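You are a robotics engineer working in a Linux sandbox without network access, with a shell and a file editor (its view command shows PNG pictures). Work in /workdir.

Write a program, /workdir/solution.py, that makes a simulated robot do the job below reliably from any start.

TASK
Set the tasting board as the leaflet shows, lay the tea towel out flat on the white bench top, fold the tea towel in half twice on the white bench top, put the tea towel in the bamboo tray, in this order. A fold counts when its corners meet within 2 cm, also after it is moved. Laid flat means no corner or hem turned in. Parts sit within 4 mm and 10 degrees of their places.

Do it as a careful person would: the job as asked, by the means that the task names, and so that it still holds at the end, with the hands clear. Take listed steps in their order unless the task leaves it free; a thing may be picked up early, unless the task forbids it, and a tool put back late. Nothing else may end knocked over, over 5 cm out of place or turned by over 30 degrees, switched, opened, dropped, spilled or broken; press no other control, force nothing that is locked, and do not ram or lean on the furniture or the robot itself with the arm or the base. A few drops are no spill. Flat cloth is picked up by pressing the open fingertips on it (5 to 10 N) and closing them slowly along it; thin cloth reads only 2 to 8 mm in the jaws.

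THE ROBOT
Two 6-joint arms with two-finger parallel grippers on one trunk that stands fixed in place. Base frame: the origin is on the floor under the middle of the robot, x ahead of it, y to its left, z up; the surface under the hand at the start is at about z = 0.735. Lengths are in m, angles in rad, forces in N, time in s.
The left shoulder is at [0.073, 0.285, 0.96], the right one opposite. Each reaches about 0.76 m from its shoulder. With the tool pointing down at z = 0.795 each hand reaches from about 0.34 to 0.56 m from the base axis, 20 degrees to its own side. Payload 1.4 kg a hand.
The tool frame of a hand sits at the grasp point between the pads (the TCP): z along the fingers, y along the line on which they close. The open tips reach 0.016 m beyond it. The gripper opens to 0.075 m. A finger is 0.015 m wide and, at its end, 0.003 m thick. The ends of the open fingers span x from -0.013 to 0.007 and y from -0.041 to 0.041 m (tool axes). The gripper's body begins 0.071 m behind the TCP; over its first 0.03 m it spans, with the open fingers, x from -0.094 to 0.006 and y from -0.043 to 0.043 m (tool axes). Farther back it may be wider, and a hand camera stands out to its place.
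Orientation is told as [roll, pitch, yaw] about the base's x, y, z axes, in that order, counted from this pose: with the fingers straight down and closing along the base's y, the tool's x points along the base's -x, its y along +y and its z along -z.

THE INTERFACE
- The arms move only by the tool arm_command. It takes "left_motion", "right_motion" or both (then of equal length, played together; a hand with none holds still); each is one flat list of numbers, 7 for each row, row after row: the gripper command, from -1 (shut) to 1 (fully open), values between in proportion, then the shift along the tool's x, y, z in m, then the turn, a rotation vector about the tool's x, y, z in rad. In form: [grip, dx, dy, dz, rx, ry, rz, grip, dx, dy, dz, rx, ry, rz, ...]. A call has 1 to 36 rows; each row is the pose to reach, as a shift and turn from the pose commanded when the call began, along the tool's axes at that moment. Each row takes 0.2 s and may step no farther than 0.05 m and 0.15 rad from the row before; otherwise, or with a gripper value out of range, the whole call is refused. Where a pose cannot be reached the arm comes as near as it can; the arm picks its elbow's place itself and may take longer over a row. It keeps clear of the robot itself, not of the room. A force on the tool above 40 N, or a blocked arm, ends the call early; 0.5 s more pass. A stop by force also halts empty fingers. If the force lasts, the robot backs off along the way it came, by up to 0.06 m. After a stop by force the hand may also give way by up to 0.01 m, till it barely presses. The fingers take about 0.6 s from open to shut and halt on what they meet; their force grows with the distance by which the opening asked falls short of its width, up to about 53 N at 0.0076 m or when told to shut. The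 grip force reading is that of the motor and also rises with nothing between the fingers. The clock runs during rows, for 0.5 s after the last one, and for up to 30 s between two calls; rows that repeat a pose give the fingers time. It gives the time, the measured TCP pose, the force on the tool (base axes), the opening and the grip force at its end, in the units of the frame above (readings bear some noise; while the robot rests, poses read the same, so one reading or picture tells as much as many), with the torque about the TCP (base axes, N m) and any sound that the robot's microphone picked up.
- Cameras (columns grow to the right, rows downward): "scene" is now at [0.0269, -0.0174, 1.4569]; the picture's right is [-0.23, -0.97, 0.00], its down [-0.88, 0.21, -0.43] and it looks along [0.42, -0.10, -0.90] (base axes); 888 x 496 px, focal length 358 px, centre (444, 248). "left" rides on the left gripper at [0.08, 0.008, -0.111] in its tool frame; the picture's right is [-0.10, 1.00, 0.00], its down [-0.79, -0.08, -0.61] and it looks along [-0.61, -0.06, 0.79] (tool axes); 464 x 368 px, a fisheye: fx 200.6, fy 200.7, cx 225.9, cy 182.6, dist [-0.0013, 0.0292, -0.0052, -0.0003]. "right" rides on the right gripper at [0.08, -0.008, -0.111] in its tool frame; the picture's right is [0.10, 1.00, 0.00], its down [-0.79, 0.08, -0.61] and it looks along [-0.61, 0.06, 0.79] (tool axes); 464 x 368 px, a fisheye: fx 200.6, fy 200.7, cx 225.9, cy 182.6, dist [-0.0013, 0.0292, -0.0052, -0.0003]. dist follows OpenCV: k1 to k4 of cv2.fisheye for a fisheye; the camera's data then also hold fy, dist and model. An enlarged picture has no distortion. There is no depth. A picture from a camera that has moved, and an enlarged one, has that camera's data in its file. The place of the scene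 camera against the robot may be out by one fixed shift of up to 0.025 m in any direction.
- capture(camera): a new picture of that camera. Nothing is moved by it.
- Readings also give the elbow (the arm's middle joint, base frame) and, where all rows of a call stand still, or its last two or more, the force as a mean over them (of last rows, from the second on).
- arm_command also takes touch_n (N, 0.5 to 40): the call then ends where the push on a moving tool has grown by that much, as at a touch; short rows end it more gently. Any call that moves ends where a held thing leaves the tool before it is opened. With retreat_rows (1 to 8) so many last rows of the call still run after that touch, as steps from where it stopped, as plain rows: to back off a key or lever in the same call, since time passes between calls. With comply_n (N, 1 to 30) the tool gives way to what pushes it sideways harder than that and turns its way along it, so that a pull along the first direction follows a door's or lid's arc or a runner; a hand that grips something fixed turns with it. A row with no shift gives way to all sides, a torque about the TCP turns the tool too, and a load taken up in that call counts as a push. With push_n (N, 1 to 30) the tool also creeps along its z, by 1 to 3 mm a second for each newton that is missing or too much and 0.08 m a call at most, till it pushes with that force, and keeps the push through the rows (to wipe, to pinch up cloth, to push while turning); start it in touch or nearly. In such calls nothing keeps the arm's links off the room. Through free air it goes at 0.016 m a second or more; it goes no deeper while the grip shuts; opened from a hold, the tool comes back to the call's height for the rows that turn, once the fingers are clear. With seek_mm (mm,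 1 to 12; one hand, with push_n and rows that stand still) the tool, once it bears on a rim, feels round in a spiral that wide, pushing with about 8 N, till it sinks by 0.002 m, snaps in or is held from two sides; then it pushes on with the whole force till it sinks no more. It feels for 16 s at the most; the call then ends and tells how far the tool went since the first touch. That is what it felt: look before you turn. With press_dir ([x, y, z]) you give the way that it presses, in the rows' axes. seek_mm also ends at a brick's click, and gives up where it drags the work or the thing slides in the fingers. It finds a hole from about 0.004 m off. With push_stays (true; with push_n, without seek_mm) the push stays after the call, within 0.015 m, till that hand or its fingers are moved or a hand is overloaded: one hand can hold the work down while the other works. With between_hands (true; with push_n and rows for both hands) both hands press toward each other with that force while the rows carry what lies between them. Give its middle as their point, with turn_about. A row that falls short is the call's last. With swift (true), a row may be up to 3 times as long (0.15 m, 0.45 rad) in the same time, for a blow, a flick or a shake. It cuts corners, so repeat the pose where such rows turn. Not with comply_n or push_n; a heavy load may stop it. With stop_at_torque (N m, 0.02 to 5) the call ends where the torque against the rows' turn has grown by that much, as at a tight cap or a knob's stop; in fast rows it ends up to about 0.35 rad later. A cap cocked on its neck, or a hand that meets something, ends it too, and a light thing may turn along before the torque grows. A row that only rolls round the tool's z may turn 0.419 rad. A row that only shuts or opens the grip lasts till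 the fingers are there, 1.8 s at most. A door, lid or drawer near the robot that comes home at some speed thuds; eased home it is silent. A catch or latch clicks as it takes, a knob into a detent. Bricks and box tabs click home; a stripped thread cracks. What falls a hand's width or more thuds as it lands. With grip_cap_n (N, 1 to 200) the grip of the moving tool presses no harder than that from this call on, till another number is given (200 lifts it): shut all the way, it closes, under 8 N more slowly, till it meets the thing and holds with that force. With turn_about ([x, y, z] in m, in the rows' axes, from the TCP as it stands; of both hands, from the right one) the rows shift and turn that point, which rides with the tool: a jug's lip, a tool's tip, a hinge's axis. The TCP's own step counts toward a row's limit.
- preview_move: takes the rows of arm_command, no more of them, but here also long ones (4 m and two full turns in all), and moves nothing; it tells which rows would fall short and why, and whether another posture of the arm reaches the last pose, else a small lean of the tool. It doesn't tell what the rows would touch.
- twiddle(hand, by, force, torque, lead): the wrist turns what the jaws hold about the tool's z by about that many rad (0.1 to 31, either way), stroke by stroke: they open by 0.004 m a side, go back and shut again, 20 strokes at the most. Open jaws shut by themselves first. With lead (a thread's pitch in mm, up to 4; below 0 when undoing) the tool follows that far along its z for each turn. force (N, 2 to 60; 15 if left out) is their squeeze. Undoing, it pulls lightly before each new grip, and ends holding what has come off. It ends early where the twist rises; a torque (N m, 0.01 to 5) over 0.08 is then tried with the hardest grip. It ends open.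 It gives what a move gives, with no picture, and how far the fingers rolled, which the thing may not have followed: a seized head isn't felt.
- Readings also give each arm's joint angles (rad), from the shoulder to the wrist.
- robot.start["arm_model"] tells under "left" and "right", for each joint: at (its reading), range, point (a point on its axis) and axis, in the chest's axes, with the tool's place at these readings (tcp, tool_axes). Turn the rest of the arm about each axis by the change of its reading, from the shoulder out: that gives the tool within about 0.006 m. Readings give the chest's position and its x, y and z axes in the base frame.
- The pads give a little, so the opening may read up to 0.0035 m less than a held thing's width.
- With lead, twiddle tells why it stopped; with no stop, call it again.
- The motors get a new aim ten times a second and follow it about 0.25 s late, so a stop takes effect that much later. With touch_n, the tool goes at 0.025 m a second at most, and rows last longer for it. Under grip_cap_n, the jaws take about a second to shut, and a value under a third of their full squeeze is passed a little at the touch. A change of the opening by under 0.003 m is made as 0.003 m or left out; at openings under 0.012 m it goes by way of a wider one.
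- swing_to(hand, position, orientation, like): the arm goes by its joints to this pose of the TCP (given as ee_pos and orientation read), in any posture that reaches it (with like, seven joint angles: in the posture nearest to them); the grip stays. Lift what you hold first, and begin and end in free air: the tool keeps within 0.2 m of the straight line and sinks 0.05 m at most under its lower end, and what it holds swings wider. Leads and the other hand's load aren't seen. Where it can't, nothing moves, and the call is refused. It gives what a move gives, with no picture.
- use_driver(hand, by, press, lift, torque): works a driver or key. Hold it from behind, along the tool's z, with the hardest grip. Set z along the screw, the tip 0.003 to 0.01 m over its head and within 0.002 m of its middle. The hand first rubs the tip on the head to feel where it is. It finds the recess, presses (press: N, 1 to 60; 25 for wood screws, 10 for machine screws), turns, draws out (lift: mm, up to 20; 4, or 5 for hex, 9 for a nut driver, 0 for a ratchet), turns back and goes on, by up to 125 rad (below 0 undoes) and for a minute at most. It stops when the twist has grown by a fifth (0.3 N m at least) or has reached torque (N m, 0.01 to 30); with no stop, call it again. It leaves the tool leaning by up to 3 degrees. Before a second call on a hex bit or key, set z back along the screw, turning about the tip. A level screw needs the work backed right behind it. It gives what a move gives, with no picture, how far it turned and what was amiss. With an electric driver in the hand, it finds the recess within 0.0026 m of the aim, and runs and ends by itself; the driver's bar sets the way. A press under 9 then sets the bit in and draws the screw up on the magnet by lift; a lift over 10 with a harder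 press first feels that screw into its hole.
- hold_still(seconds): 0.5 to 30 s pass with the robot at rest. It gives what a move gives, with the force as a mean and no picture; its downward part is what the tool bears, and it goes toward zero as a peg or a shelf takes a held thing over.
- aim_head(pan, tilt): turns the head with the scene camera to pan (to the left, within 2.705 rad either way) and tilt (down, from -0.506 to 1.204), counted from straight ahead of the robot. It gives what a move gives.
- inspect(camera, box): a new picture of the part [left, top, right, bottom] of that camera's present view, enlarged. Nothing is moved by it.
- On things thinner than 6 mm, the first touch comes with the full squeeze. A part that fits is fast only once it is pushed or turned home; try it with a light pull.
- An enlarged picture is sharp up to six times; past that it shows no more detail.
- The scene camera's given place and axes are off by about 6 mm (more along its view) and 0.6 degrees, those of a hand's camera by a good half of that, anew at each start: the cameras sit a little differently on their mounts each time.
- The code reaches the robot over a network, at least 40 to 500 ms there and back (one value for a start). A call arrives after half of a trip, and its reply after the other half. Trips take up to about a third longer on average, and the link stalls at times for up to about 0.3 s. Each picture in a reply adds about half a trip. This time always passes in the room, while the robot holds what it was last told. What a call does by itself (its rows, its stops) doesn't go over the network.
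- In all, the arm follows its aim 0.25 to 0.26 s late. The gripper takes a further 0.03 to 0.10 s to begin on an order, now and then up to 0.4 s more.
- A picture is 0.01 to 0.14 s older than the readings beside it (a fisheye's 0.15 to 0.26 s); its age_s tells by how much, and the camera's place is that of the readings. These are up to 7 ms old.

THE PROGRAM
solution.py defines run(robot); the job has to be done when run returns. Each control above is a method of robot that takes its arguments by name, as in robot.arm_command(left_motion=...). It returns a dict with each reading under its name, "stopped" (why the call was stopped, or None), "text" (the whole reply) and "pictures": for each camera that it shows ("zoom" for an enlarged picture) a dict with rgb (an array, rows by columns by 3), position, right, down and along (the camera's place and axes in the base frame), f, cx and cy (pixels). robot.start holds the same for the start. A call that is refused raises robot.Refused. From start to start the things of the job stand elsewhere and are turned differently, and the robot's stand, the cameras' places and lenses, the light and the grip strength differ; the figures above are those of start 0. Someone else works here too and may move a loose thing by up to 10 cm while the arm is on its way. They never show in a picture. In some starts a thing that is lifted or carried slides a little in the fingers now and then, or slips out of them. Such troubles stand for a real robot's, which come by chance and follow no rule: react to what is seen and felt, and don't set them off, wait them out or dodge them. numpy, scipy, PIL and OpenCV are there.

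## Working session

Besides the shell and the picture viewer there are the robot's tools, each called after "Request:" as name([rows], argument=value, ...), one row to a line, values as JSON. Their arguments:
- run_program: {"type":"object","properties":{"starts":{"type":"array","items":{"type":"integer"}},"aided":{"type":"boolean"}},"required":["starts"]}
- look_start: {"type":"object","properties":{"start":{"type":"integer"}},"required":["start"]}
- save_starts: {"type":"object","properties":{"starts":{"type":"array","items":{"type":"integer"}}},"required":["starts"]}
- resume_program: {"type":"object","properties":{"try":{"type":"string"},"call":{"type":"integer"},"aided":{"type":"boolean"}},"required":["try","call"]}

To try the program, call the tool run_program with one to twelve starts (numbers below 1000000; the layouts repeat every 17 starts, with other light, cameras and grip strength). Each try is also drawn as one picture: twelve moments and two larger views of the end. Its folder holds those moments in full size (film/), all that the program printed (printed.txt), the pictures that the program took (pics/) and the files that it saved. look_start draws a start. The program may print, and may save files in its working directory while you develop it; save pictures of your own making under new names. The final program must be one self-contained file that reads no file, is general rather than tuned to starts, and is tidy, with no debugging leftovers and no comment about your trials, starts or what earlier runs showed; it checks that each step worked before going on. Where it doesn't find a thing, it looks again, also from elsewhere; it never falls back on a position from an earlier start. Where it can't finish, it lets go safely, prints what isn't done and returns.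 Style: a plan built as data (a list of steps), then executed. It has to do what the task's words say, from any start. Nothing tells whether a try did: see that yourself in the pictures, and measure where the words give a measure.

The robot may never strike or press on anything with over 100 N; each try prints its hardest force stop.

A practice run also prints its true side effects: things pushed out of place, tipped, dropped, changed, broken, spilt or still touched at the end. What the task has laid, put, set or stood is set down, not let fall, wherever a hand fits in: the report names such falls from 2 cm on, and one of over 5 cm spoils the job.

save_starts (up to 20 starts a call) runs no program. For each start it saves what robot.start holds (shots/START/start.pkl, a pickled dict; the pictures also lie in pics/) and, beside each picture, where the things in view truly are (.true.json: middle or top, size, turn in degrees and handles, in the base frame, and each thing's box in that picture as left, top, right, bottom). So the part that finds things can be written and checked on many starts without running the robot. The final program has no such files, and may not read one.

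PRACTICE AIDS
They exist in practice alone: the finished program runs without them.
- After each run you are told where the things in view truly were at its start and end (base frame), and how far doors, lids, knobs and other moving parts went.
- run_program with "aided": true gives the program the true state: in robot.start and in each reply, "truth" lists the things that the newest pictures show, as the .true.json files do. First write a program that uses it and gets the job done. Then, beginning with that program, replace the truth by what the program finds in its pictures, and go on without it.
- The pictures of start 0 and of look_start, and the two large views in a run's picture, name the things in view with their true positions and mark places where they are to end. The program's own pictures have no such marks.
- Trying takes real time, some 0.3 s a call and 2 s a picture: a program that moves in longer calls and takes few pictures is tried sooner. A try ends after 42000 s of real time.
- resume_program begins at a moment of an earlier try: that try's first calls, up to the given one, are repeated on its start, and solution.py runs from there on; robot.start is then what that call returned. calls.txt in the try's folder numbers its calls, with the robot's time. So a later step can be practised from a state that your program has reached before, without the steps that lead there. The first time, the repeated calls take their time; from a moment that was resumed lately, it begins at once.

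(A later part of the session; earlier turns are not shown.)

View /workdir/pics/a.png

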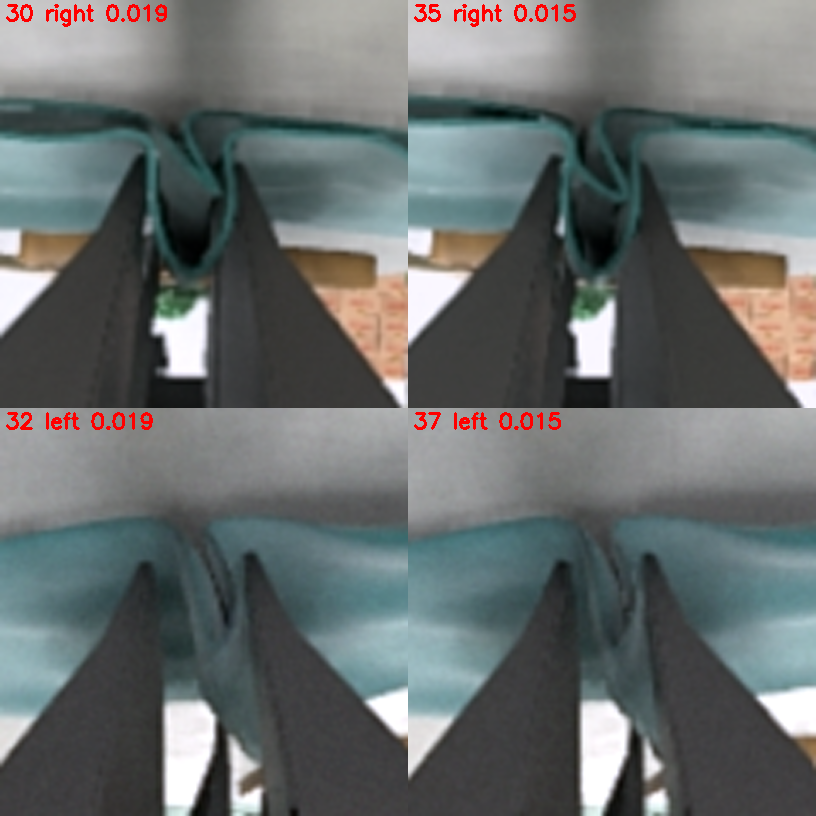

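```bash
cd /workdir; wc -l src/*.py; cat src/i_hands.py
```

```text
   113 src/a_base.py
   299 src/b_arm.py
   267 src/c_view.py
   106 src/d_space.py
   117 src/d_things.py
   182 src/e_find.py
   223 src/f_world.py
   285 src/g_tea.py
   166 src/h_cloth.py
   314 src/i_hands.py
   270 src/j_towel.py
   215 src/k_folds.py
    76 src/z_plan.py
  2633 total
# ---------------------------------------------------------------- holding cloth

LAYER = 0.0018  # what a pinched layer reads in the jaws
BACK = 0.006  # how far a pinch goes back inward as it is set down
SLIP = 1.15  # how much farther the fingers turn than the towel that they press on
LOWEST_VIEW = 0.055  # a camera nearer to the bench than this sees the towel too nearly edge-on
HOLDING_BALLS = hand_balls(0.02)

# A place to pinch: the spot between the open fingertips, the way from the inner finger to the outer one, the opening,
# what a turn from the best way costs, how much farther inward the hand stands when it is shut, the angle by which the
# outer finger is the lower one, and the opening at which the fingers stop pressing.
Nip = namedtuple("Nip", "spot way opening cost slide dip gathered", defaults=(0.0, 0.0, 0.0, 0.0))
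Pinch = namedtuple("Pinch", "ease nip tool")


def tips_at(point, R):
    """The tool's pose with the lowest edge of its fingertips at a point."""
    return Pose(np.asarray(point, float) - tips_of(Pose(np.zeros(3), R)), R)


def tips_of(pose):
    return pose([0.0065 * np.clip(-4 * pose.R[2, 0], -1, 1), 0, TIP])


def when_shut(nip, tool):
    return tool.shifted(at(-nip.slide * nip.way, 0))


def pinch_options(job, room, hand, nips):
    """The ways for a hand to pinch at one of these nips, the best first."""
    balls, options = hand_balls(nips[0].opening), []
    for nip, half, lean in itertools.product(nips, (0, np.pi), (*LEANS, 0.72, 0.8)):
        yaw = wrap(bearing(nip.way) + np.pi / 2 + half)
        tool = tips_at(at(nip.spot, BENCH_Z + 0.001), rot(at(nip.dip * across(nip.way), 0)) @ tool_axes(yaw, lean))
        reach = min(job.rig.slack(hand, tool), job.rig.slack(hand, when_shut(nip, tool)) if nip.slide else np.inf)
        reach = min(reach, job.rig.slack(hand, tool.shifted(0.05 * UP)) + 0.15) / 0.6 if reach > 0 else 0.0
        clear = room.gap(tool, balls) / 0.012 if reach > 0 else 0.0
        if clear > 0.1:
            cost = 0.4 * lean ** 2 + nip.cost + 0.12 * abs(wrap(yaw - facing_out(hand, nip.spot)))
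            cost += sum(0.3 for who, tried in job.failed
                        if who == hand and norm(tried.p - tool.p) < 0.015 and norm(rotvec(tried.R.T @ tool.R)) < 0.2)
            options.append(Pinch(min(reach, clear, 1.0) - cost, nip, tool))
    return sorted(options, key=lambda option: -option.ease)


def plan_pinches(job, nips, tray_open=False):
    """The best pinches among these nips (by hand) that leave the arms room for each other; None if there are none."""
    if not all(nips.values()):
        return None
    room, balls = Room(job.blocks(tray_open=tray_open)), hand_balls(0.05)
    options = [pinch_options(job, room, hand, each)[:24] for hand, each in nips.items()]
    best = (-np.inf, None)
    for choice in sorted(itertools.product(*options), key=lambda pinches: -sum(each.ease for each in pinches)):
        ease, pinches = sum(each.ease for each in choice), dict(zip(nips, choice))
        if ease <= best[0]:
            break
        gap = 1.0 if len(choice) == 1 else min(
            arms_gap({hand: each.tool for hand, each in pinches.items()}, balls),
            arms_gap({hand: when_shut(each.nip, each.tool) for hand, each in pinches.items()}, HOLDING_BALLS))
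        if gap > 0.004:
            best = max(best, (ease - 30 * max(0.03 - gap, 0), pinches), key=lambda option: option[0])
    return best[1]


def ease_of(pinches):
    return min(each.ease for each in pinches.values()) if pinches else -9.0


def can_pinch(job, pinches):
    """Whether the robot would bring the hands to these pinches and let them press."""
    return job.rig.can_go({hand: job.way_to(hand, each.tool) + [each.tool.shifted(by * UP) for by in (0.04, 0.0, -0.02)]
                           for hand, each in pinches.items()})


def checked_pinches(job, nips):
    """The best pinches among these nips that the robot would make; None if there are none."""
    for _ in range(4):
        pinches = plan_pinches(job, nips)
        if not pinches or can_pinch(job, pinches):
            return pinches
        alone = [hand for hand, each in pinches.items() if not can_pinch(job, {hand: each})]
        job.failed += [(hand, pinches[hand].tool) for hand in alone or pinches]
    return None


def camera_height(tool):
    return tool([0.08, 0, -0.111])[2] - BENCH_Z


def sight_cloth(job, hand, cloth, spot, shift):
    """Sets a hand right by the towel's outline round a spot, as both cameras see it; a flat towel also tells its tilt."""
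    if camera_height(job.rig.pose(hand)) < LOWEST_VIEW:
        return
    reach, tilt = (0.32, 0.01) if job.folds or cloth.area > 0.7 * TOWEL_SIDE ** 2 else (0.08, 0.004)
    view, edge, known = job.hand_view(hand), cloth.edge_near(spot, reach), upright(at(spot, cloth.chart.z))
    hidden = job.finger_mask(hand, view) + opened((view.light < 0.3) & ~is_cloth(view), 2)
    fit = fit_pose([view], lambda eye, _: [edge], known, [*shift, tilt, tilt, 0.015], [0.014, 0.009, 0.005, 0.003],
                   [hidden], near=0.002)
    dbg("cloth seen", hand, (fit.pose.p - known.p) * 1e3, np.degrees(rotvec(fit.pose.R)), fit.share)
    if fit.share > 0.45:
        job.rig.register(hand, [view], fit.pose, known)


def tune(job, hand):
    """Has a hand look at the tray or the board, unless it has been set right by one of them."""
    if hand in job.sighted:
        return
    slab = min((slab for slab in (job.tray, job.board) if slab), key=lambda s: norm((s.p - shoulder(hand))[:2]))
    yaw = facing_out(hand, slab.p)
    pose = Pose(at(slab.p[:2] - 0.06 * heading(yaw), 0.87), tool_axes(yaw, 0.1))
    job.come_to({hand: drawn_in(job.rig, hand, pose, 0.4)}, 0.05)
    view = job.hand_view(hand)
    if slab is job.tray:
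        job.sight_tray(hand, view)
    else:
        job.sight_board(hand, view, job.on_board())


def push_on(rig, ways, **options):
    """Moves hands through poses, going on where the robot stops because cloth has left the fingers."""
    for _ in range(4):
        try:
            return rig.move(ways, **options)
        except Stopped as stop:
            if "left the" not in str(stop):
                raise
        hand, way = next(iter(ways.items()))
        passed = np.argmin([norm(pose.p - rig.pose(hand).p) for pose in way])
        ways = {hand: way[min(passed + 1, len(way) - 1):] for hand, way in ways.items()}
        options["pace"] = np.min(options.get("pace", 0.03))
    raise Trouble("the cloth keeps catching on the fingers")


def sweep(rig, shifts, opening, rows):
    """Opens or shuts fingers that press on the cloth while the hands shift along it."""
    starts, done = {hand: (rig.reading(hand), rig.lead(hand), rig.opening[hand]) for hand in shifts}, 0
    for _ in range(4):
        try:
            return rig.play(rig.spaced({
                hand: [(rig.ahead(hand, pose.shifted(share * at(shifts[hand], 0)), lead), width + share * (opening - width))
                       for share in np.arange(done + 1, rows + 1) / rows] for hand, (pose, lead, width) in starts.items()}))
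        except Stopped as stop:
            if "left the" not in str(stop):
                raise
        share = min((rig.width(hand) - width) / (opening - width or 1.0) for hand, (_, _, width) in starts.items())
        done = int(np.clip(share * rows, done, rows - 1))
    raise Trouble("the cloth keeps catching on the fingers")


def press_on(job, cloth, pinches, force, within, layers=1):
    """Sets the fingertips down on the towel by eye, within so much of their spots, and presses."""
    rig = job.rig
    opening = max(each.nip.opening for each in pinches.values())
    job.come_to({hand: drawn_in(rig, hand, each.tool.shifted(max(0.035, 0.095 - camera_height(each.tool)) * UP), 0.05)
                 for hand, each in pinches.items()}, opening)
    for hand, each in pinches.items():
        sight_cloth(job, hand, cloth, each.nip.spot, [0.007, 0.007, 0.003])
    push_on(rig, {hand: [each.tool.shifted(0.018 * UP)] for hand, each in pinches.items()}, pace=0.012)
    for hand, each in pinches.items():
        spot, tool, bias = each.nip.spot, each.tool.shifted(0.001 * (layers - 1) * UP), np.zeros(3)
        for more in (2, 1, 0):
            for _ in range(4):
                rig.settle(hand, tool.shifted(bias + (0.006 + 0.002 * layers) * UP))
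                sight_cloth(job, hand, cloth, spot, [0.005, 0.005, 0.002])
                dbg("hover", hand, (rig.pose(hand).p - tool.p - bias) * 1e3)
                if norm((rig.pose(hand).p - tool.p - bias)[:2]) < within:
                    break
            rig.settle(hand, rig.pose(hand).at_height(tool.p[2]), sink=True, press=force)
            sunk = tool.p[2] - rig.pose(hand).p[2]
            if rig.state[hand + "_contact_force"][2] > 4:
                rig.offset[hand] = rig.offset[hand] + sunk * UP
            sight_cloth(job, hand, cloth, spot, [0.005, 0.005, 0.0005])
            miss = at(rig.pose(hand).p - tool.p, 0)
            dbg("pressed", hand, sunk * 1e3, (rig.pose(hand).p - tool.p) * 1e3, rig.state[hand + "_contact_force"])
            if not more or abs(miss[:2] @ each.nip.way) < 1.2 * within and norm(miss) < 2 * within:
                break
            bias = bias - 0.5 * miss
            push_on(rig, {hand: [rig.pose(hand).shifted(0.008 * UP)]})
    dbg("TRUE", "pressed")


def pinch(job, cloth, pinches, force, within, layers=1):
    """Presses the open fingertips on the towel, shuts them along it and lifts them a little."""
    rig = job.rig
    job.failed += [(hand, each.tool) for hand, each in pinches.items()]
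    press_on(job, cloth, pinches, force, within, layers)
    slides = {hand: each.nip.slide * each.nip.way for hand, each in pinches.items()}
    job.outer = {hand: np.sign(each.tool.R[:2, 1] @ each.nip.way) for hand, each in pinches.items() if each.nip.slide}
    gathered = min(each.nip.gathered for each in pinches.values())
    sweep(rig, {hand: -slide for hand, slide in slides.items()}, gathered, 8 if gathered else 12)
    if gathered:
        dbg("TRUE", "gathered")
        push_on(rig, {hand: [rig.pose(hand).shifted(V["rise"] * UP)] for hand in pinches}, pace=0.004)
        for width in V["widths"]:
            rig.grip(pinches, width, grip_cap_n=V["cap"])
            dbg("TRUE", "closing", width, [rig.state[h + "_finger_force"] for h in pinches], V["peek"] and [job.hand_view(h) and 0 for h in pinches])
    else:
        rig.grip(pinches, 0.0, rows=2, grip_cap_n=200)
    dbg("TRUE", "shut")
    if min(rig.width(hand) for hand in pinches) < 0.35 * LAYER:
        sweep(rig, {hand: 1.2 * slide for hand, slide in slides.items()}, min(each.nip.opening for each in pinches.values()), 8)
        lift_off(job, pinches)
        raise Trouble("the fingers didn't catch the towel")
    haul(job, {hand: [rig.pose(hand).shifted(0.015 * UP)] for hand in pinches}, pace=0.008)
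    dbg("TRUE", "lifted")
    del job.failed[-len(pinches):]


def haul(job, ways, **options):
    """Moves hands that hold the towel, and checks that they still do."""
    push_on(job.rig, ways, **options)
    if min(job.rig.width(hand) for hand in ways) < 0.35 * LAYER:
        raise Trouble("the fingers don't hold the towel")


HOLDING_TRIALS = sorted((abs(tilt) + 2 * abs(turn), tilt, turn)
                        for tilt in np.arange(-4, 12) * 0.12 for turn in np.arange(-5, 6) * 0.25)


def holding_at(job, room, hand, point, R, limit=np.inf):
    """The strain and the pose of a hand with its fingertips at a point and axes as like R as the arm can have them."""
    axis, best = -at(across(heading(facing_out(hand, point))), 0), (limit, None)
    for cost, tilt, turn in HOLDING_TRIALS:
        if cost >= best[0]:
            break
        pose = tips_at(point, rot(axis * tilt) @ rot(UP * turn) @ R)
        cost += 3 * max(0.5 - job.rig.slack(hand, pose), 0)
        if cost < best[0]:
            low = (pose(HOLDING_BALLS[:, :3])[:, 2] - HOLDING_BALLS[:, 3])[HOLDING_BALLS[:, 2] < -0.04].min()
            cost += 150 * (max(0.012 - room.gap(pose, HOLDING_BALLS), 0) + max(BENCH_Z + 0.014 - low, 0))
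            best = min(best, (cost, pose), key=lambda option: option[0])
    return best


def along(job, points, axes):
    """Ways (by hand) for fingertips that go through points, with axes like these."""
    room = Room(job.blocks(tray_open=True))
    return {hand: [holding_at(job, room, hand, point, axes[hand])[1] for point in points[hand]] for hand in points}


def release(job, slides, opening):
    """Opens the fingers as they slide on, and lifts them clear."""
    rig = job.rig
    push_on(rig, {hand: [rig.pose(hand).shifted(at(slide, 0))] for hand, slide in slides.items()}, opening=opening, pace=0.008)
    rig.grip(slides, opening, rows=2)
    dbg("TRUE", "opened")
    lift_off(job, slides)


def lift_off(job, hands):
    rig, job.outer = job.rig, {}
    up = {hand: job.over(hand, rig.pose(hand), rig.pose(hand).p[2] + 0.05, 0.02) for hand in hands}
    push_on(rig, {hand: [up[hand], aside] for hand, aside in job.parted(up).items()}, pace=0.015)


def smooth_out(job, hands, opening, onward):
    """Undoes the pinches: presses them on the bench and opens the fingers as they stroke outward and draw the towel on."""
    rig = job.rig
    outward = {hand: job.outer[hand] * unit(rig.pose(hand).R[:2, 1]) for hand in hands}
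    down = {hand: rig.pose(hand).shifted(at(-BACK * way, BENCH_Z + 0.001 - tips_of(rig.pose(hand))[2]))
            for hand, way in outward.items()}
    rig.move({hand: [pose] for hand, pose in down.items()}, pace=0.007, then_press=5.0)
    dbg("TRUE", "down", [job.hand_view(hand) and 0 for hand in outward])
    room, balls = Room(job.blocks(tray_open=True)), hand_balls(opening)
    shifts = {hand: np.linspace((opening / 2 + BACK + 0.004) * way + onward, 0, 12) for hand, way in outward.items()}
    sweep(rig, {hand: next((by for by in each if room.gap(rig.pose(hand).shifted(at(by, 0)), balls) > 0.004), each[-1])
                for hand, each in shifts.items()}, opening, 8)
    dbg("TRUE", "opened")
    lift_off(job, outward)


def upper_side(pose):
    """The way from the lower finger of a tilted hand to the upper one."""
    return pose.R[:, 1] * np.clip(pose.R[2, 1] / 0.2, -1, 1)


def slip_out(job, hands, steps, opening):
    """Lifts the upper finger of tilted hands off the towel and draws the lower one out from under it, by these steps."""
    rig = job.rig
    push_on(rig, {hand: [rig.pose(hand).shifted(upper_side(rig.pose(hand)) * opening / 2)] for hand in hands},
            opening=opening, pace=0.004)
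    rig.grip(hands, opening, rows=3)
    dbg("TRUE", "opened")
    poses = {hand: rig.pose(hand) for hand in hands}
    push_on(rig, along(job, {hand: tips_of(pose) + np.array(steps) for hand, pose in poses.items()},
                       {hand: pose.R for hand, pose in poses.items()}), pace=0.01)
    dbg("TRUE", "out")
    lift_off(job, hands)


def slide_towel(job, cloth, layers, moves):
    """Presses the open fingertips on the towel's middle and slides it by the easiest of these turns and goals."""
    rig, room, balls, box = job.rig, Room(job.blocks(tray_open=True)), hand_balls(FULL_OPENING), cloth.box()
    middle, long = cloth.middle, np.argmax(sides_of(box))
    if cloth.depth_at(middle) < 0.03:
        middle = cloth.inset(middle, min(0.03, 0.9 * cloth.depth.max()))
    nips = [Nip(middle, heading(bearing(box[long - 3] - box[long]) + angle), FULL_OPENING, 0.3 * abs(angle))
            for angle in np.arange(-1, 3) * np.pi / 4]
    options = []
    for hand in SIDES:
        for each, (turn, goal) in itertools.product(pinch_options(job, room, hand, nips), moves):
            way = [upright(at(middle + share * (goal - cloth.middle), 0), share * SLIP * turn) @ each.tool.shifted(at(-middle, 0))
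                   for share in (0.25, 0.5, 0.75, 1.0)]
            ease = min(min(rig.slack(hand, pose) / 0.6, room.gap(pose, balls) / 0.012) for pose in way)
            options.append((min(ease, 1.0) + each.ease if ease > 0 else -np.inf, hand, each, way, turn))
    ease, hand, each, way, turn = max(options, key=lambda option: option[0], default=[-np.inf] * 5)
    if ease == -np.inf:
        raise Trouble("the towel's middle is out of reach")
    dbg("slide", hand, ease, turn, middle, way[-1].p, tool_yaw(each.tool))
    press_on(job, cloth, {hand: each}, 7.0, 0.012, layers)
    push_on(rig, {hand: [pose.at_height(rig.pose(hand).p[2]) for pose in way]}, pace=0.01, turn=0.08, press=7.0)
    dbg("TRUE", "slid", rig.state[hand + "_contact_force"])
    lift_off(job, [hand])
    job.folds = [heading(bearing(way) + turn) for way in job.folds]
```

```bash
cd /workdir; cat src/k_folds.py; cat dev/x2.py dev/x8.py dev/variants.py
```

```text
# ---------------------------------------------------------------- folding the towel and putting it away

TILT = 0.8  # how far the fingers point back as they lay a crease down

# How a fold is made: the layers that it starts from, the pinch's opening before and after gathering, its force and its
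# leeway, how far the hems hang over the bench, and how high the fingertips end.
Fold = namedtuple("Fold", "layers opening gathered force within clear end")
FIRST_FOLD, SECOND_FOLD = Fold(1, 0.043, 0.019, 7.0, 0.002, 0.035, 0.005), Fold(2, 0.071, 0.023, 10.0, 0.003, 0.035, 0.007)

# Where the held towel is to be: the place of the fingertips' middle, its turn since it was taken, and the fingers' tilt.
Stage = namedtuple("Stage", "point turn tilt")


def middle_of(pinches):
    return np.mean([each.nip.spot for each in pinches.values()], 0)


def held_poses(job, room, pinches, stage):
    """By hand, the strain and the pose at a stage."""
    spin, middle = rot(UP * stage.turn), middle_of(pinches)
    return {hand: holding_at(job, room, hand, stage.point + spin @ at(each.nip.spot - middle, 0), rot(stage.tilt) @ spin @ each.tool.R)
            for hand, each in pinches.items()}


def move_held(job, pinches, stages, pace=0.02, turn=0.11):
    room = Room(job.blocks(tray_open=True))
    poses = [held_poses(job, room, pinches, stage) for stage in stages]
    haul(job, {hand: [each[hand][1] for each in poses] for hand in pinches}, pace=pace, turn=turn)


def laying_stages(fold, goal, way, turn):
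    """The stages that trail the doubled towel down, going this way, till the fingertips are at the goal."""
    length, tilt = (TOWEL_SIDE - fold.opening) / 2, TILT * np.cross(UP, way)
    steps = ((0.2, length + fold.clear, 0.0), (0.1, length + fold.clear - 0.07, 0.3), (0.062, 0.05, 0.75),
             (0.03, fold.end + 0.012, 1.0), (0.015, fold.end + 0.002, 1.0), (0.0, fold.end, 1.0))
    return [Stage(at(goal - back * way[:2], BENCH_Z + rise), turn, share * tilt) for back, rise, share in steps]


def choose_lay(job, fold, pinches, width, way, turn, goals):
    """The stages for the goal, among these with their costs, that has most room for the towel and suits the arms best."""
    solid, room, best = Room(job.blocks()), Room(job.blocks(tray_open=True)), (np.inf, None)

    def crowding(goal):
        corners = np.array([goal + ahead * way[:2] + side * width / 2 * across(way)
                            for ahead, side in ((0.025, -1), (0.025, 1), (-0.2, 1), (-0.2, -1))])
        border = lifted(border_of(corners), BENCH_Z)
        return 30 * (max(0.035 - solid.distance(border).min(), 0) + max(0.03 + beyond_edge(job.bench, BENCH_HALF, border).max(), 0))

    for cost, goal in sorted(((cost + crowding(goal), goal) for cost, goal in goals), key=lambda option: option[0]):
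        if cost >= best[0]:
            break
        stages = laying_stages(fold, goal, way, turn)
        checks = ((stages[0], 0.3), (stages[-1], 1.0), (stages[-1]._replace(point=stages[-1].point + 0.04 * way), 0.5))
        for stage, weight in checks:
            strains, poses = zip(*held_poses(job, room, pinches, stage).values())
            cost += weight * sum(strains) + 40 * max(0.015 - arms_gap(dict(zip(pinches, poses)), HOLDING_BALLS), 0)
        best = min(best, (cost, stages), key=lambda option: option[0])
    dbg("lay plan", best[0], best[1][-1].point, way, turn)
    return best[1]


def fold_by_crease(job, cloth, fold, pinches, stages, way):
    """Lifts the towel by the line of its crease, so that the halves hang together, and trails them down."""
    first, level = stages[0], np.zeros(3)
    start, top = at(middle_of(pinches), BENCH_Z), at(middle_of(pinches), first.point[2])
    pinch(job, cloth, pinches, fold.force, fold.within, fold.layers)
    move_held(job, pinches, [Stage(start + share * (top - start), 0.0, level) for share in (0.3, 0.65, 1.0)])
    dbg("TRUE", "hung", [job.hand_view(hand) and 0 for hand in pinches])
    move_held(job, pinches, [Stage(top + share * (first.point - top), share * first.turn, level) for share in (0.33, 0.66, 1.0)])
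    job.rig.call("hold_still", seconds=1.0)
    dbg("TRUE", "ready")
    move_held(job, pinches, stages[1:], [SWEEP, 0.035, 0.02, 0.012, 0.012], 0.25)
    dbg("TRUE", "laid", [job.rig.pose(h).R[:, 2].round(2).tolist() for h in pinches])
    slip_out(job, pinches, [0.045 * way + 0.006 * UP], 0.01 + 0.002 * fold.layers)
    job.folds.append(way[:2])


def crease_nips(fold, ends, line):
    return {hand: [Nip(end + V["aside"] * across(line), across(line), fold.opening, gathered=fold.gathered)] for hand, end in zip(("right", "left"), ends)}


def fold_across(job, cloth, fold, middle, line, insets):
    """Folds the towel along a line through a point, from right to left, and lays it down with the crease toward the robot.

    The hands pinch so far inside the outline."""
    ends = [cloth.edge_toward(middle, side * line) - side * inset * line for side, inset in zip((-1, 1), insets)]
    pinches, way = checked_pinches(job, crease_nips(fold, ends, line)), -job.place.R[:, 0]
    if not pinches:
        return False
    dbg("crease pinches", *[(h, p.nip.spot.round(3).tolist(), p.tool.R[:, 2].round(2).tolist(), round(tool_yaw(p.tool), 2), round(p.ease, 2)) for h, p in pinches.items()])
    goals = [(3 * norm(np.subtract(offset, [-0.02, 0])), job.place([*offset, 0])[:2])
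             for offset in itertools.product(np.arange(-0.06, 0.03, 0.015), np.arange(-0.04, 0.07, 0.02))]
    turn = wrap(bearing(way) - bearing(across(line)))
    fold_by_crease(job, cloth, fold, pinches, choose_lay(job, fold, pinches, TOWEL_SIDE / fold.layers, way, turn, goals), way)
    return True


def fold_once(job):
    cloth = look_at_towel(job)
    square = cloth.square(job.place.yaw)
    if not lies_flat(cloth.gaps(square), 0.006):
        raise Undone("the towel doesn't lie flat")
    ends = middles_of(square)[[0, 2]]
    line = unit(ends[1] - ends[0])
    if not fold_across(job, cloth, FIRST_FOLD._replace(**V["f1"]), ends.mean(0), line, (0.009, 0.009)):
        slide_towel(job, cloth, 1, [(wrap(job.place.yaw + np.pi / 2 - bearing(line)), job.place.p[:2])])
        raise Trouble("the towel had to be moved within reach")


def look_at_folded(job):
    """Checks that the towel lies as the folds should have left it.

    Gives the towel, its outline's corners, the number of the side that is the last crease, and the way out across that."""
    cloth = look_at_towel(job, 2 * len(job.folds))
    quad = cloth.quad()
    crease = np.argmax(-np.array([across(side) for side in unit(np.roll(quad, -1, 0) - quad)]) @ job.folds[-1])
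    job.folds[-1] = -across(unit(quad[crease - 3] - quad[crease]))
    sides = np.roll(sides_of(quad), -crease)
    wanted = TOWEL_SIDE * np.array([1.0, 0.5, 1.0, 0.5] if len(job.folds) == 1 else [0.5] * 4)
    dbg("FOLDED", len(job.folds), sides, sides_of(cloth.box()), cloth.misses(np.roll(quad, -crease, 0)), cloth.area / TOWEL_SIDE ** 2)
    if np.abs(sides - wanted).max() > V["neat"]:
        raise Undone("the corners of the folded towel don't meet")
    return cloth, quad, crease, job.folds[-1]


def turn_lengthwise(job):
    """Slides the doubled towel to where both hands can take its middle, with an end toward the robot."""
    cloth, _, _, out = look_at_folded(job)

    def ease(spot):
        offset, angle = spot
        middle, line = job.place([*offset, 0])[:2], heading(job.place.yaw + np.pi / 2 + angle)
        ends = middle + np.outer([-1, 1], (TOWEL_SIDE / 4 - 0.017) * line)
        return ease_of(plan_pinches(job, crease_nips(SECOND_FOLD, ends, line))) - 2 * norm(offset) - 0.3 * abs(angle)

    offset, angle = max(itertools.product(itertools.product((-0.025, 0.0, 0.025), (-0.03, 0.0, 0.03)), (-0.3, 0.0, 0.3)), key=ease)
    turns = wrap(job.place.yaw + angle + np.array([-0.5, 0.5]) * np.pi - bearing(out))
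    dbg("lengthwise", offset, angle)
    slide_towel(job, cloth, 2, [(turn, job.place([*offset, 0])[:2]) for turn in turns if abs(turn) < 2.2])


def fold_again(job):
    cloth, quad, _, out = look_at_folded(job)
    side = np.sign(out @ job.place.R[:2, 1])
    insets = V["insets"][::-1] if side > 0 else V["insets"]
    if abs(out @ job.place.R[:2, 0]) > 0.55 or not fold_across(job, cloth, SECOND_FOLD._replace(**V["f2"]), quad.mean(0), side * out, insets):
        turn_lengthwise(job)
        raise Trouble("the towel had to be moved within reach")


def into_tray(job):
    """The way along one of the tray's sides that leads from the towel's place into it."""
    ways = heading(job.tray.yaw + np.arange(4) * np.pi / 2)
    return ways[np.argmax(ways @ (job.tray.p - job.place.p)[:2])]


def turn_to_tray(job):
    """Slides the folded towel in front of the tray, with its last crease toward it."""
    cloth, _, _, out = look_at_folded(job)
    way = into_tray(job)
    slide_towel(job, cloth, 4, [(wrap(bearing(way) - bearing(out)), job.tray.p[:2] - (TRAY_HALF[0] + 0.12 + TOWEL_SIDE / 4) * way)])


def scoop(job, cloth, pinches, out):
    """Slides the lower finger of a tilted hand in under the folded towel's crease, and shuts the other one on it."""
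    rig, opening = job.rig, 0.03
    (hand, each), = pinches.items()
    start = Stage(at(each.nip.spot + 0.045 * out[:2], BENCH_Z + 0.001), 0.0, TILT * np.cross(UP, out))
    shut = held_poses(job, Room(job.blocks(tray_open=True)), pinches, start)[hand][1]
    wide = shut.shifted(upper_side(shut) * opening / 2)
    job.come_to({hand: wide.shifted(0.04 * UP)}, opening)
    for height in (0.02, 0.008):
        sight_cloth(job, hand, cloth, each.nip.spot, [0.007, 0.007, 0.003])
        rig.settle(hand, wide.shifted(height * UP))
    rig.settle(hand, wide.shifted(-0.004 * UP), sink=True, press=4.0)
    dbg("TRUE", "down", (rig.pose(hand).p - wide.p) * 1e3, rig.state[hand + "_contact_force"])
    rig.offset[hand] = rig.offset[hand] + (wide.p[2] - rig.pose(hand).p[2]) * UP
    for forward in (0.0, 0.02, V["under"]):
        push_on(rig, {hand: [wide.shifted(V["hover"] * UP - forward * out)]}, pace=0.006)
        dbg("TRUE", "round", (rig.pose(hand).p - wide.p) * 1e3, rig.state[hand + "_contact_force"])
    dbg("view", job.hand_view(hand) and 0)
    now = rig.pose(hand)
    push_on(rig, {hand: [now.shifted(-upper_side(now) * opening / 2)]}, opening=0.0, pace=0.003)
    rig.grip([hand], 0.0, rows=2, grip_cap_n=200)
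    dbg("TRUE", "shut")
    if rig.width(hand) < 0.35 * LAYER:
        raise Trouble("the fingers didn't get round the folded towel")


def put_in_tray(job):
    """Takes the folded towel by its last crease and draws it low over the rim into the tray."""
    cloth, quad, crease, out = look_at_folded(job)
    way, out, edge = at(into_tray(job), 0), at(out, 0), middles_of(quad)[crease]
    pinches = plan_pinches(job, {"left": [Nip(edge - 0.028 * out[:2], out[:2], 0.03)]}) if way @ out > 0.8 else None
    if not pinches:
        turn_to_tray(job)
        raise Trouble("the towel had to be moved within reach")
    scoop(job, cloth, pinches, out)
    now, turn, tilt = tips_of(job.rig.pose("left")), wrap(bearing(way) - bearing(out)), TILT * np.cross(UP, way)
    aside = (now[:2] - cloth.box().mean(0)) @ across(out)
    goal = at(job.tray.p[:2] + (TOWEL_SIDE / 4 - 0.005) * way[:2] + aside * across(way), TRAY_FLOOR_Z + 0.007)
    rim = at(goal - 0.185 * way, BENCH_Z + V["over"])
    move_held(job, pinches, [Stage(now + (rim - now) * [0.4, 0.4, 0.7], turn / 2, rot(-UP * turn / 2) @ tilt),
                             Stage(rim, turn, tilt), Stage(rim + 0.11 * way, turn, tilt),
                             Stage(goal - 0.02 * way + 0.018 * UP, turn, 0.8 * tilt), Stage(goal, turn, 0.6 * tilt)], 0.012)
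    dbg("TRUE", "laid")
    slip_out(job, pinches, [0.012 * way + 0.012 * UP, 0.025 * way + 0.04 * UP], 0.014)


def check_tray(job):
    cloth, _, _, out = look_at_folded(job)
    dbg("TRAY", job.tray.inverse()(lifted(cloth.box(), 0))[:, :2].round(3).tolist())
    if beyond_edge(job.tray, TRAY_HALF, lifted(cloth.line, BENCH_Z)).max() > -0.005:
        slide_towel(job, cloth, 8, [(wrap(4 * (job.tray.yaw - bearing(out))) / 4, job.tray.p[:2])])
        raise Trouble("the towel had to be moved off the tray's rim")
import os
START=int(os.getcwd().rsplit('start',1)[1].split('_')[0]) if 'start' in os.getcwd() else 0
RUN=int(os.path.basename(os.getcwd())[:3]) if 'start' in os.getcwd() else 0
V=dict(widths=(0.0,),cap=200,peek=False,rise=0.002,aside=0.0,beyond=0.008,skim=0.05,hold=1.0,openings=(0.048,0.041),neat=0.025,insets=(0.012,0.02),under=0.045,hover=0.004,over=0.048,folds=[],f1={},f2={},tea=True,skip=0,stop=99,limit=7000,redo=1)
VARIANTS={}
exec(open('/workdir/dev/variants.py').read())
V.update(VARIANTS.get(START,{})); V.update(VARIANTS.get(('run',RUN),{}))
class TimeUp(Exception): pass
_look=look_at_towel
def look_at_towel(job,layers=1):
    c=_look(job,layers)
    if 'start' in os.getcwd() and _time.time()-_S['t0']>V['limit']: raise TimeUp
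    return c
def report(name,ok):
    t=_towel()
    if t:
        C=np.array(t['own_corners']); d=(np.sort(norm(C[:,None]-C)[np.triu_indices(4,1)])*1000).round().astype(int)
        txt=f"{name[:9]} {'' if ok else 'FAILED'} {t.get('lies_open')} {d[:2] if d[-1]>200 else d[-3:]} t={_time.time()-_S['t0']:.0f}"
        print(txt) if name in('spread','fold_once','fold_again','check_tray') else dbg('PRINT',txt)
def main(robot):
    job=Job(robot); dbg('V',START,V); number=0; redo=V['redo']; names=[s.name for s in PLAN]
    while number<len(PLAN) and number<=V['stop']:
        step=PLAN[number]
        if step.action is place_part and not V['tea'] or 0<number<V['skip']: number+=1; continue
        dbg('STEP',step.name)
        if V['skip'] and number:
            job.place=choose_place(job); job.folds=[np.array(f,float) for f in V['folds']]; V['skip']=0
            for hand in SIDES: tune(job,hand)
        try: ok=carry_out(job,step)
        except TimeUp: print('time up in',step.name); break
        if number>5: report(step.action.__name__,ok)
        if ok or step.action is place_part: number+=1
        elif step.redo and redo: redo-=1; number=names.index(step.redo)
        else: break
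def restore():
    K=_pickle.load(open(f'/workdir/dev/keep_{V["src"]}.pkl','rb')); return K
def sums(i0):
    M=_S.get('marks',[])[i0:]; g={m['tag']:m for m in M}
    if 'pressed' in g and 'shut' in g and 'hung' in g and 'out' in g:
        p=g['pressed']; T=Pose(*p['tools']['left']); u=unit(T.R[:2,1]); s=np.sign((p['C'][:,:2]-T.p[:2])@u)
        f=lambda a:np.round(a*1000).astype(int).tolist()
        return f"from{f(np.abs((p['C'][:,:2]-T.p[:2])@u)*s)} in{f(-s*((g['shut']['C']-p['C'])[:,:2]@u))} w{[round(w*1e3,1) for w in g['shut']['w'].values()]} tip{[round((tips_of(Pose(*t))[2]-BENCH_Z)*1e3) for t in g['shut']['tools'].values()]} z{f(g['hung']['C'][:,2]-BENCH_Z)}"
    return ''
def main(robot):
    job=Job(robot); K=restore(); rig=job.rig
    rig.offset.update(K['offset']); rig.twist.update(K['twist']); rig.camera_shift.update(K['shift']); job.tuned=set(SIDES); job.sighted=set(SIDES)
    Job.loose_parts=lambda s,v:[]
    job.survey(); job.placed={x.name:x.place for x in SEATS}; job.place=choose_place(job); job.folds=[np.array(f,float) for f in V['folds']]
    for step in PLAN[V['skip']:V['stop']+1]:
        dbg('STEP',step.name); i0=len(_S.get('marks',[]))
        try: ok=carry_out(job,step)
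        except TimeUp: print('time up'); break
        report(step.action.__name__,ok); s=sums(i0)
        if s: print('  ',s)
        if not ok: break
V.update(src='037_start208',folds=[[0,1]],skip=9,stop=9)
VARIANTS={('run',43):dict(widths=(0.019,0.015,0.011,0.007,0.003),peek=True),('run',44):dict(widths=(0.0,),cap=5,peek=True)}
```

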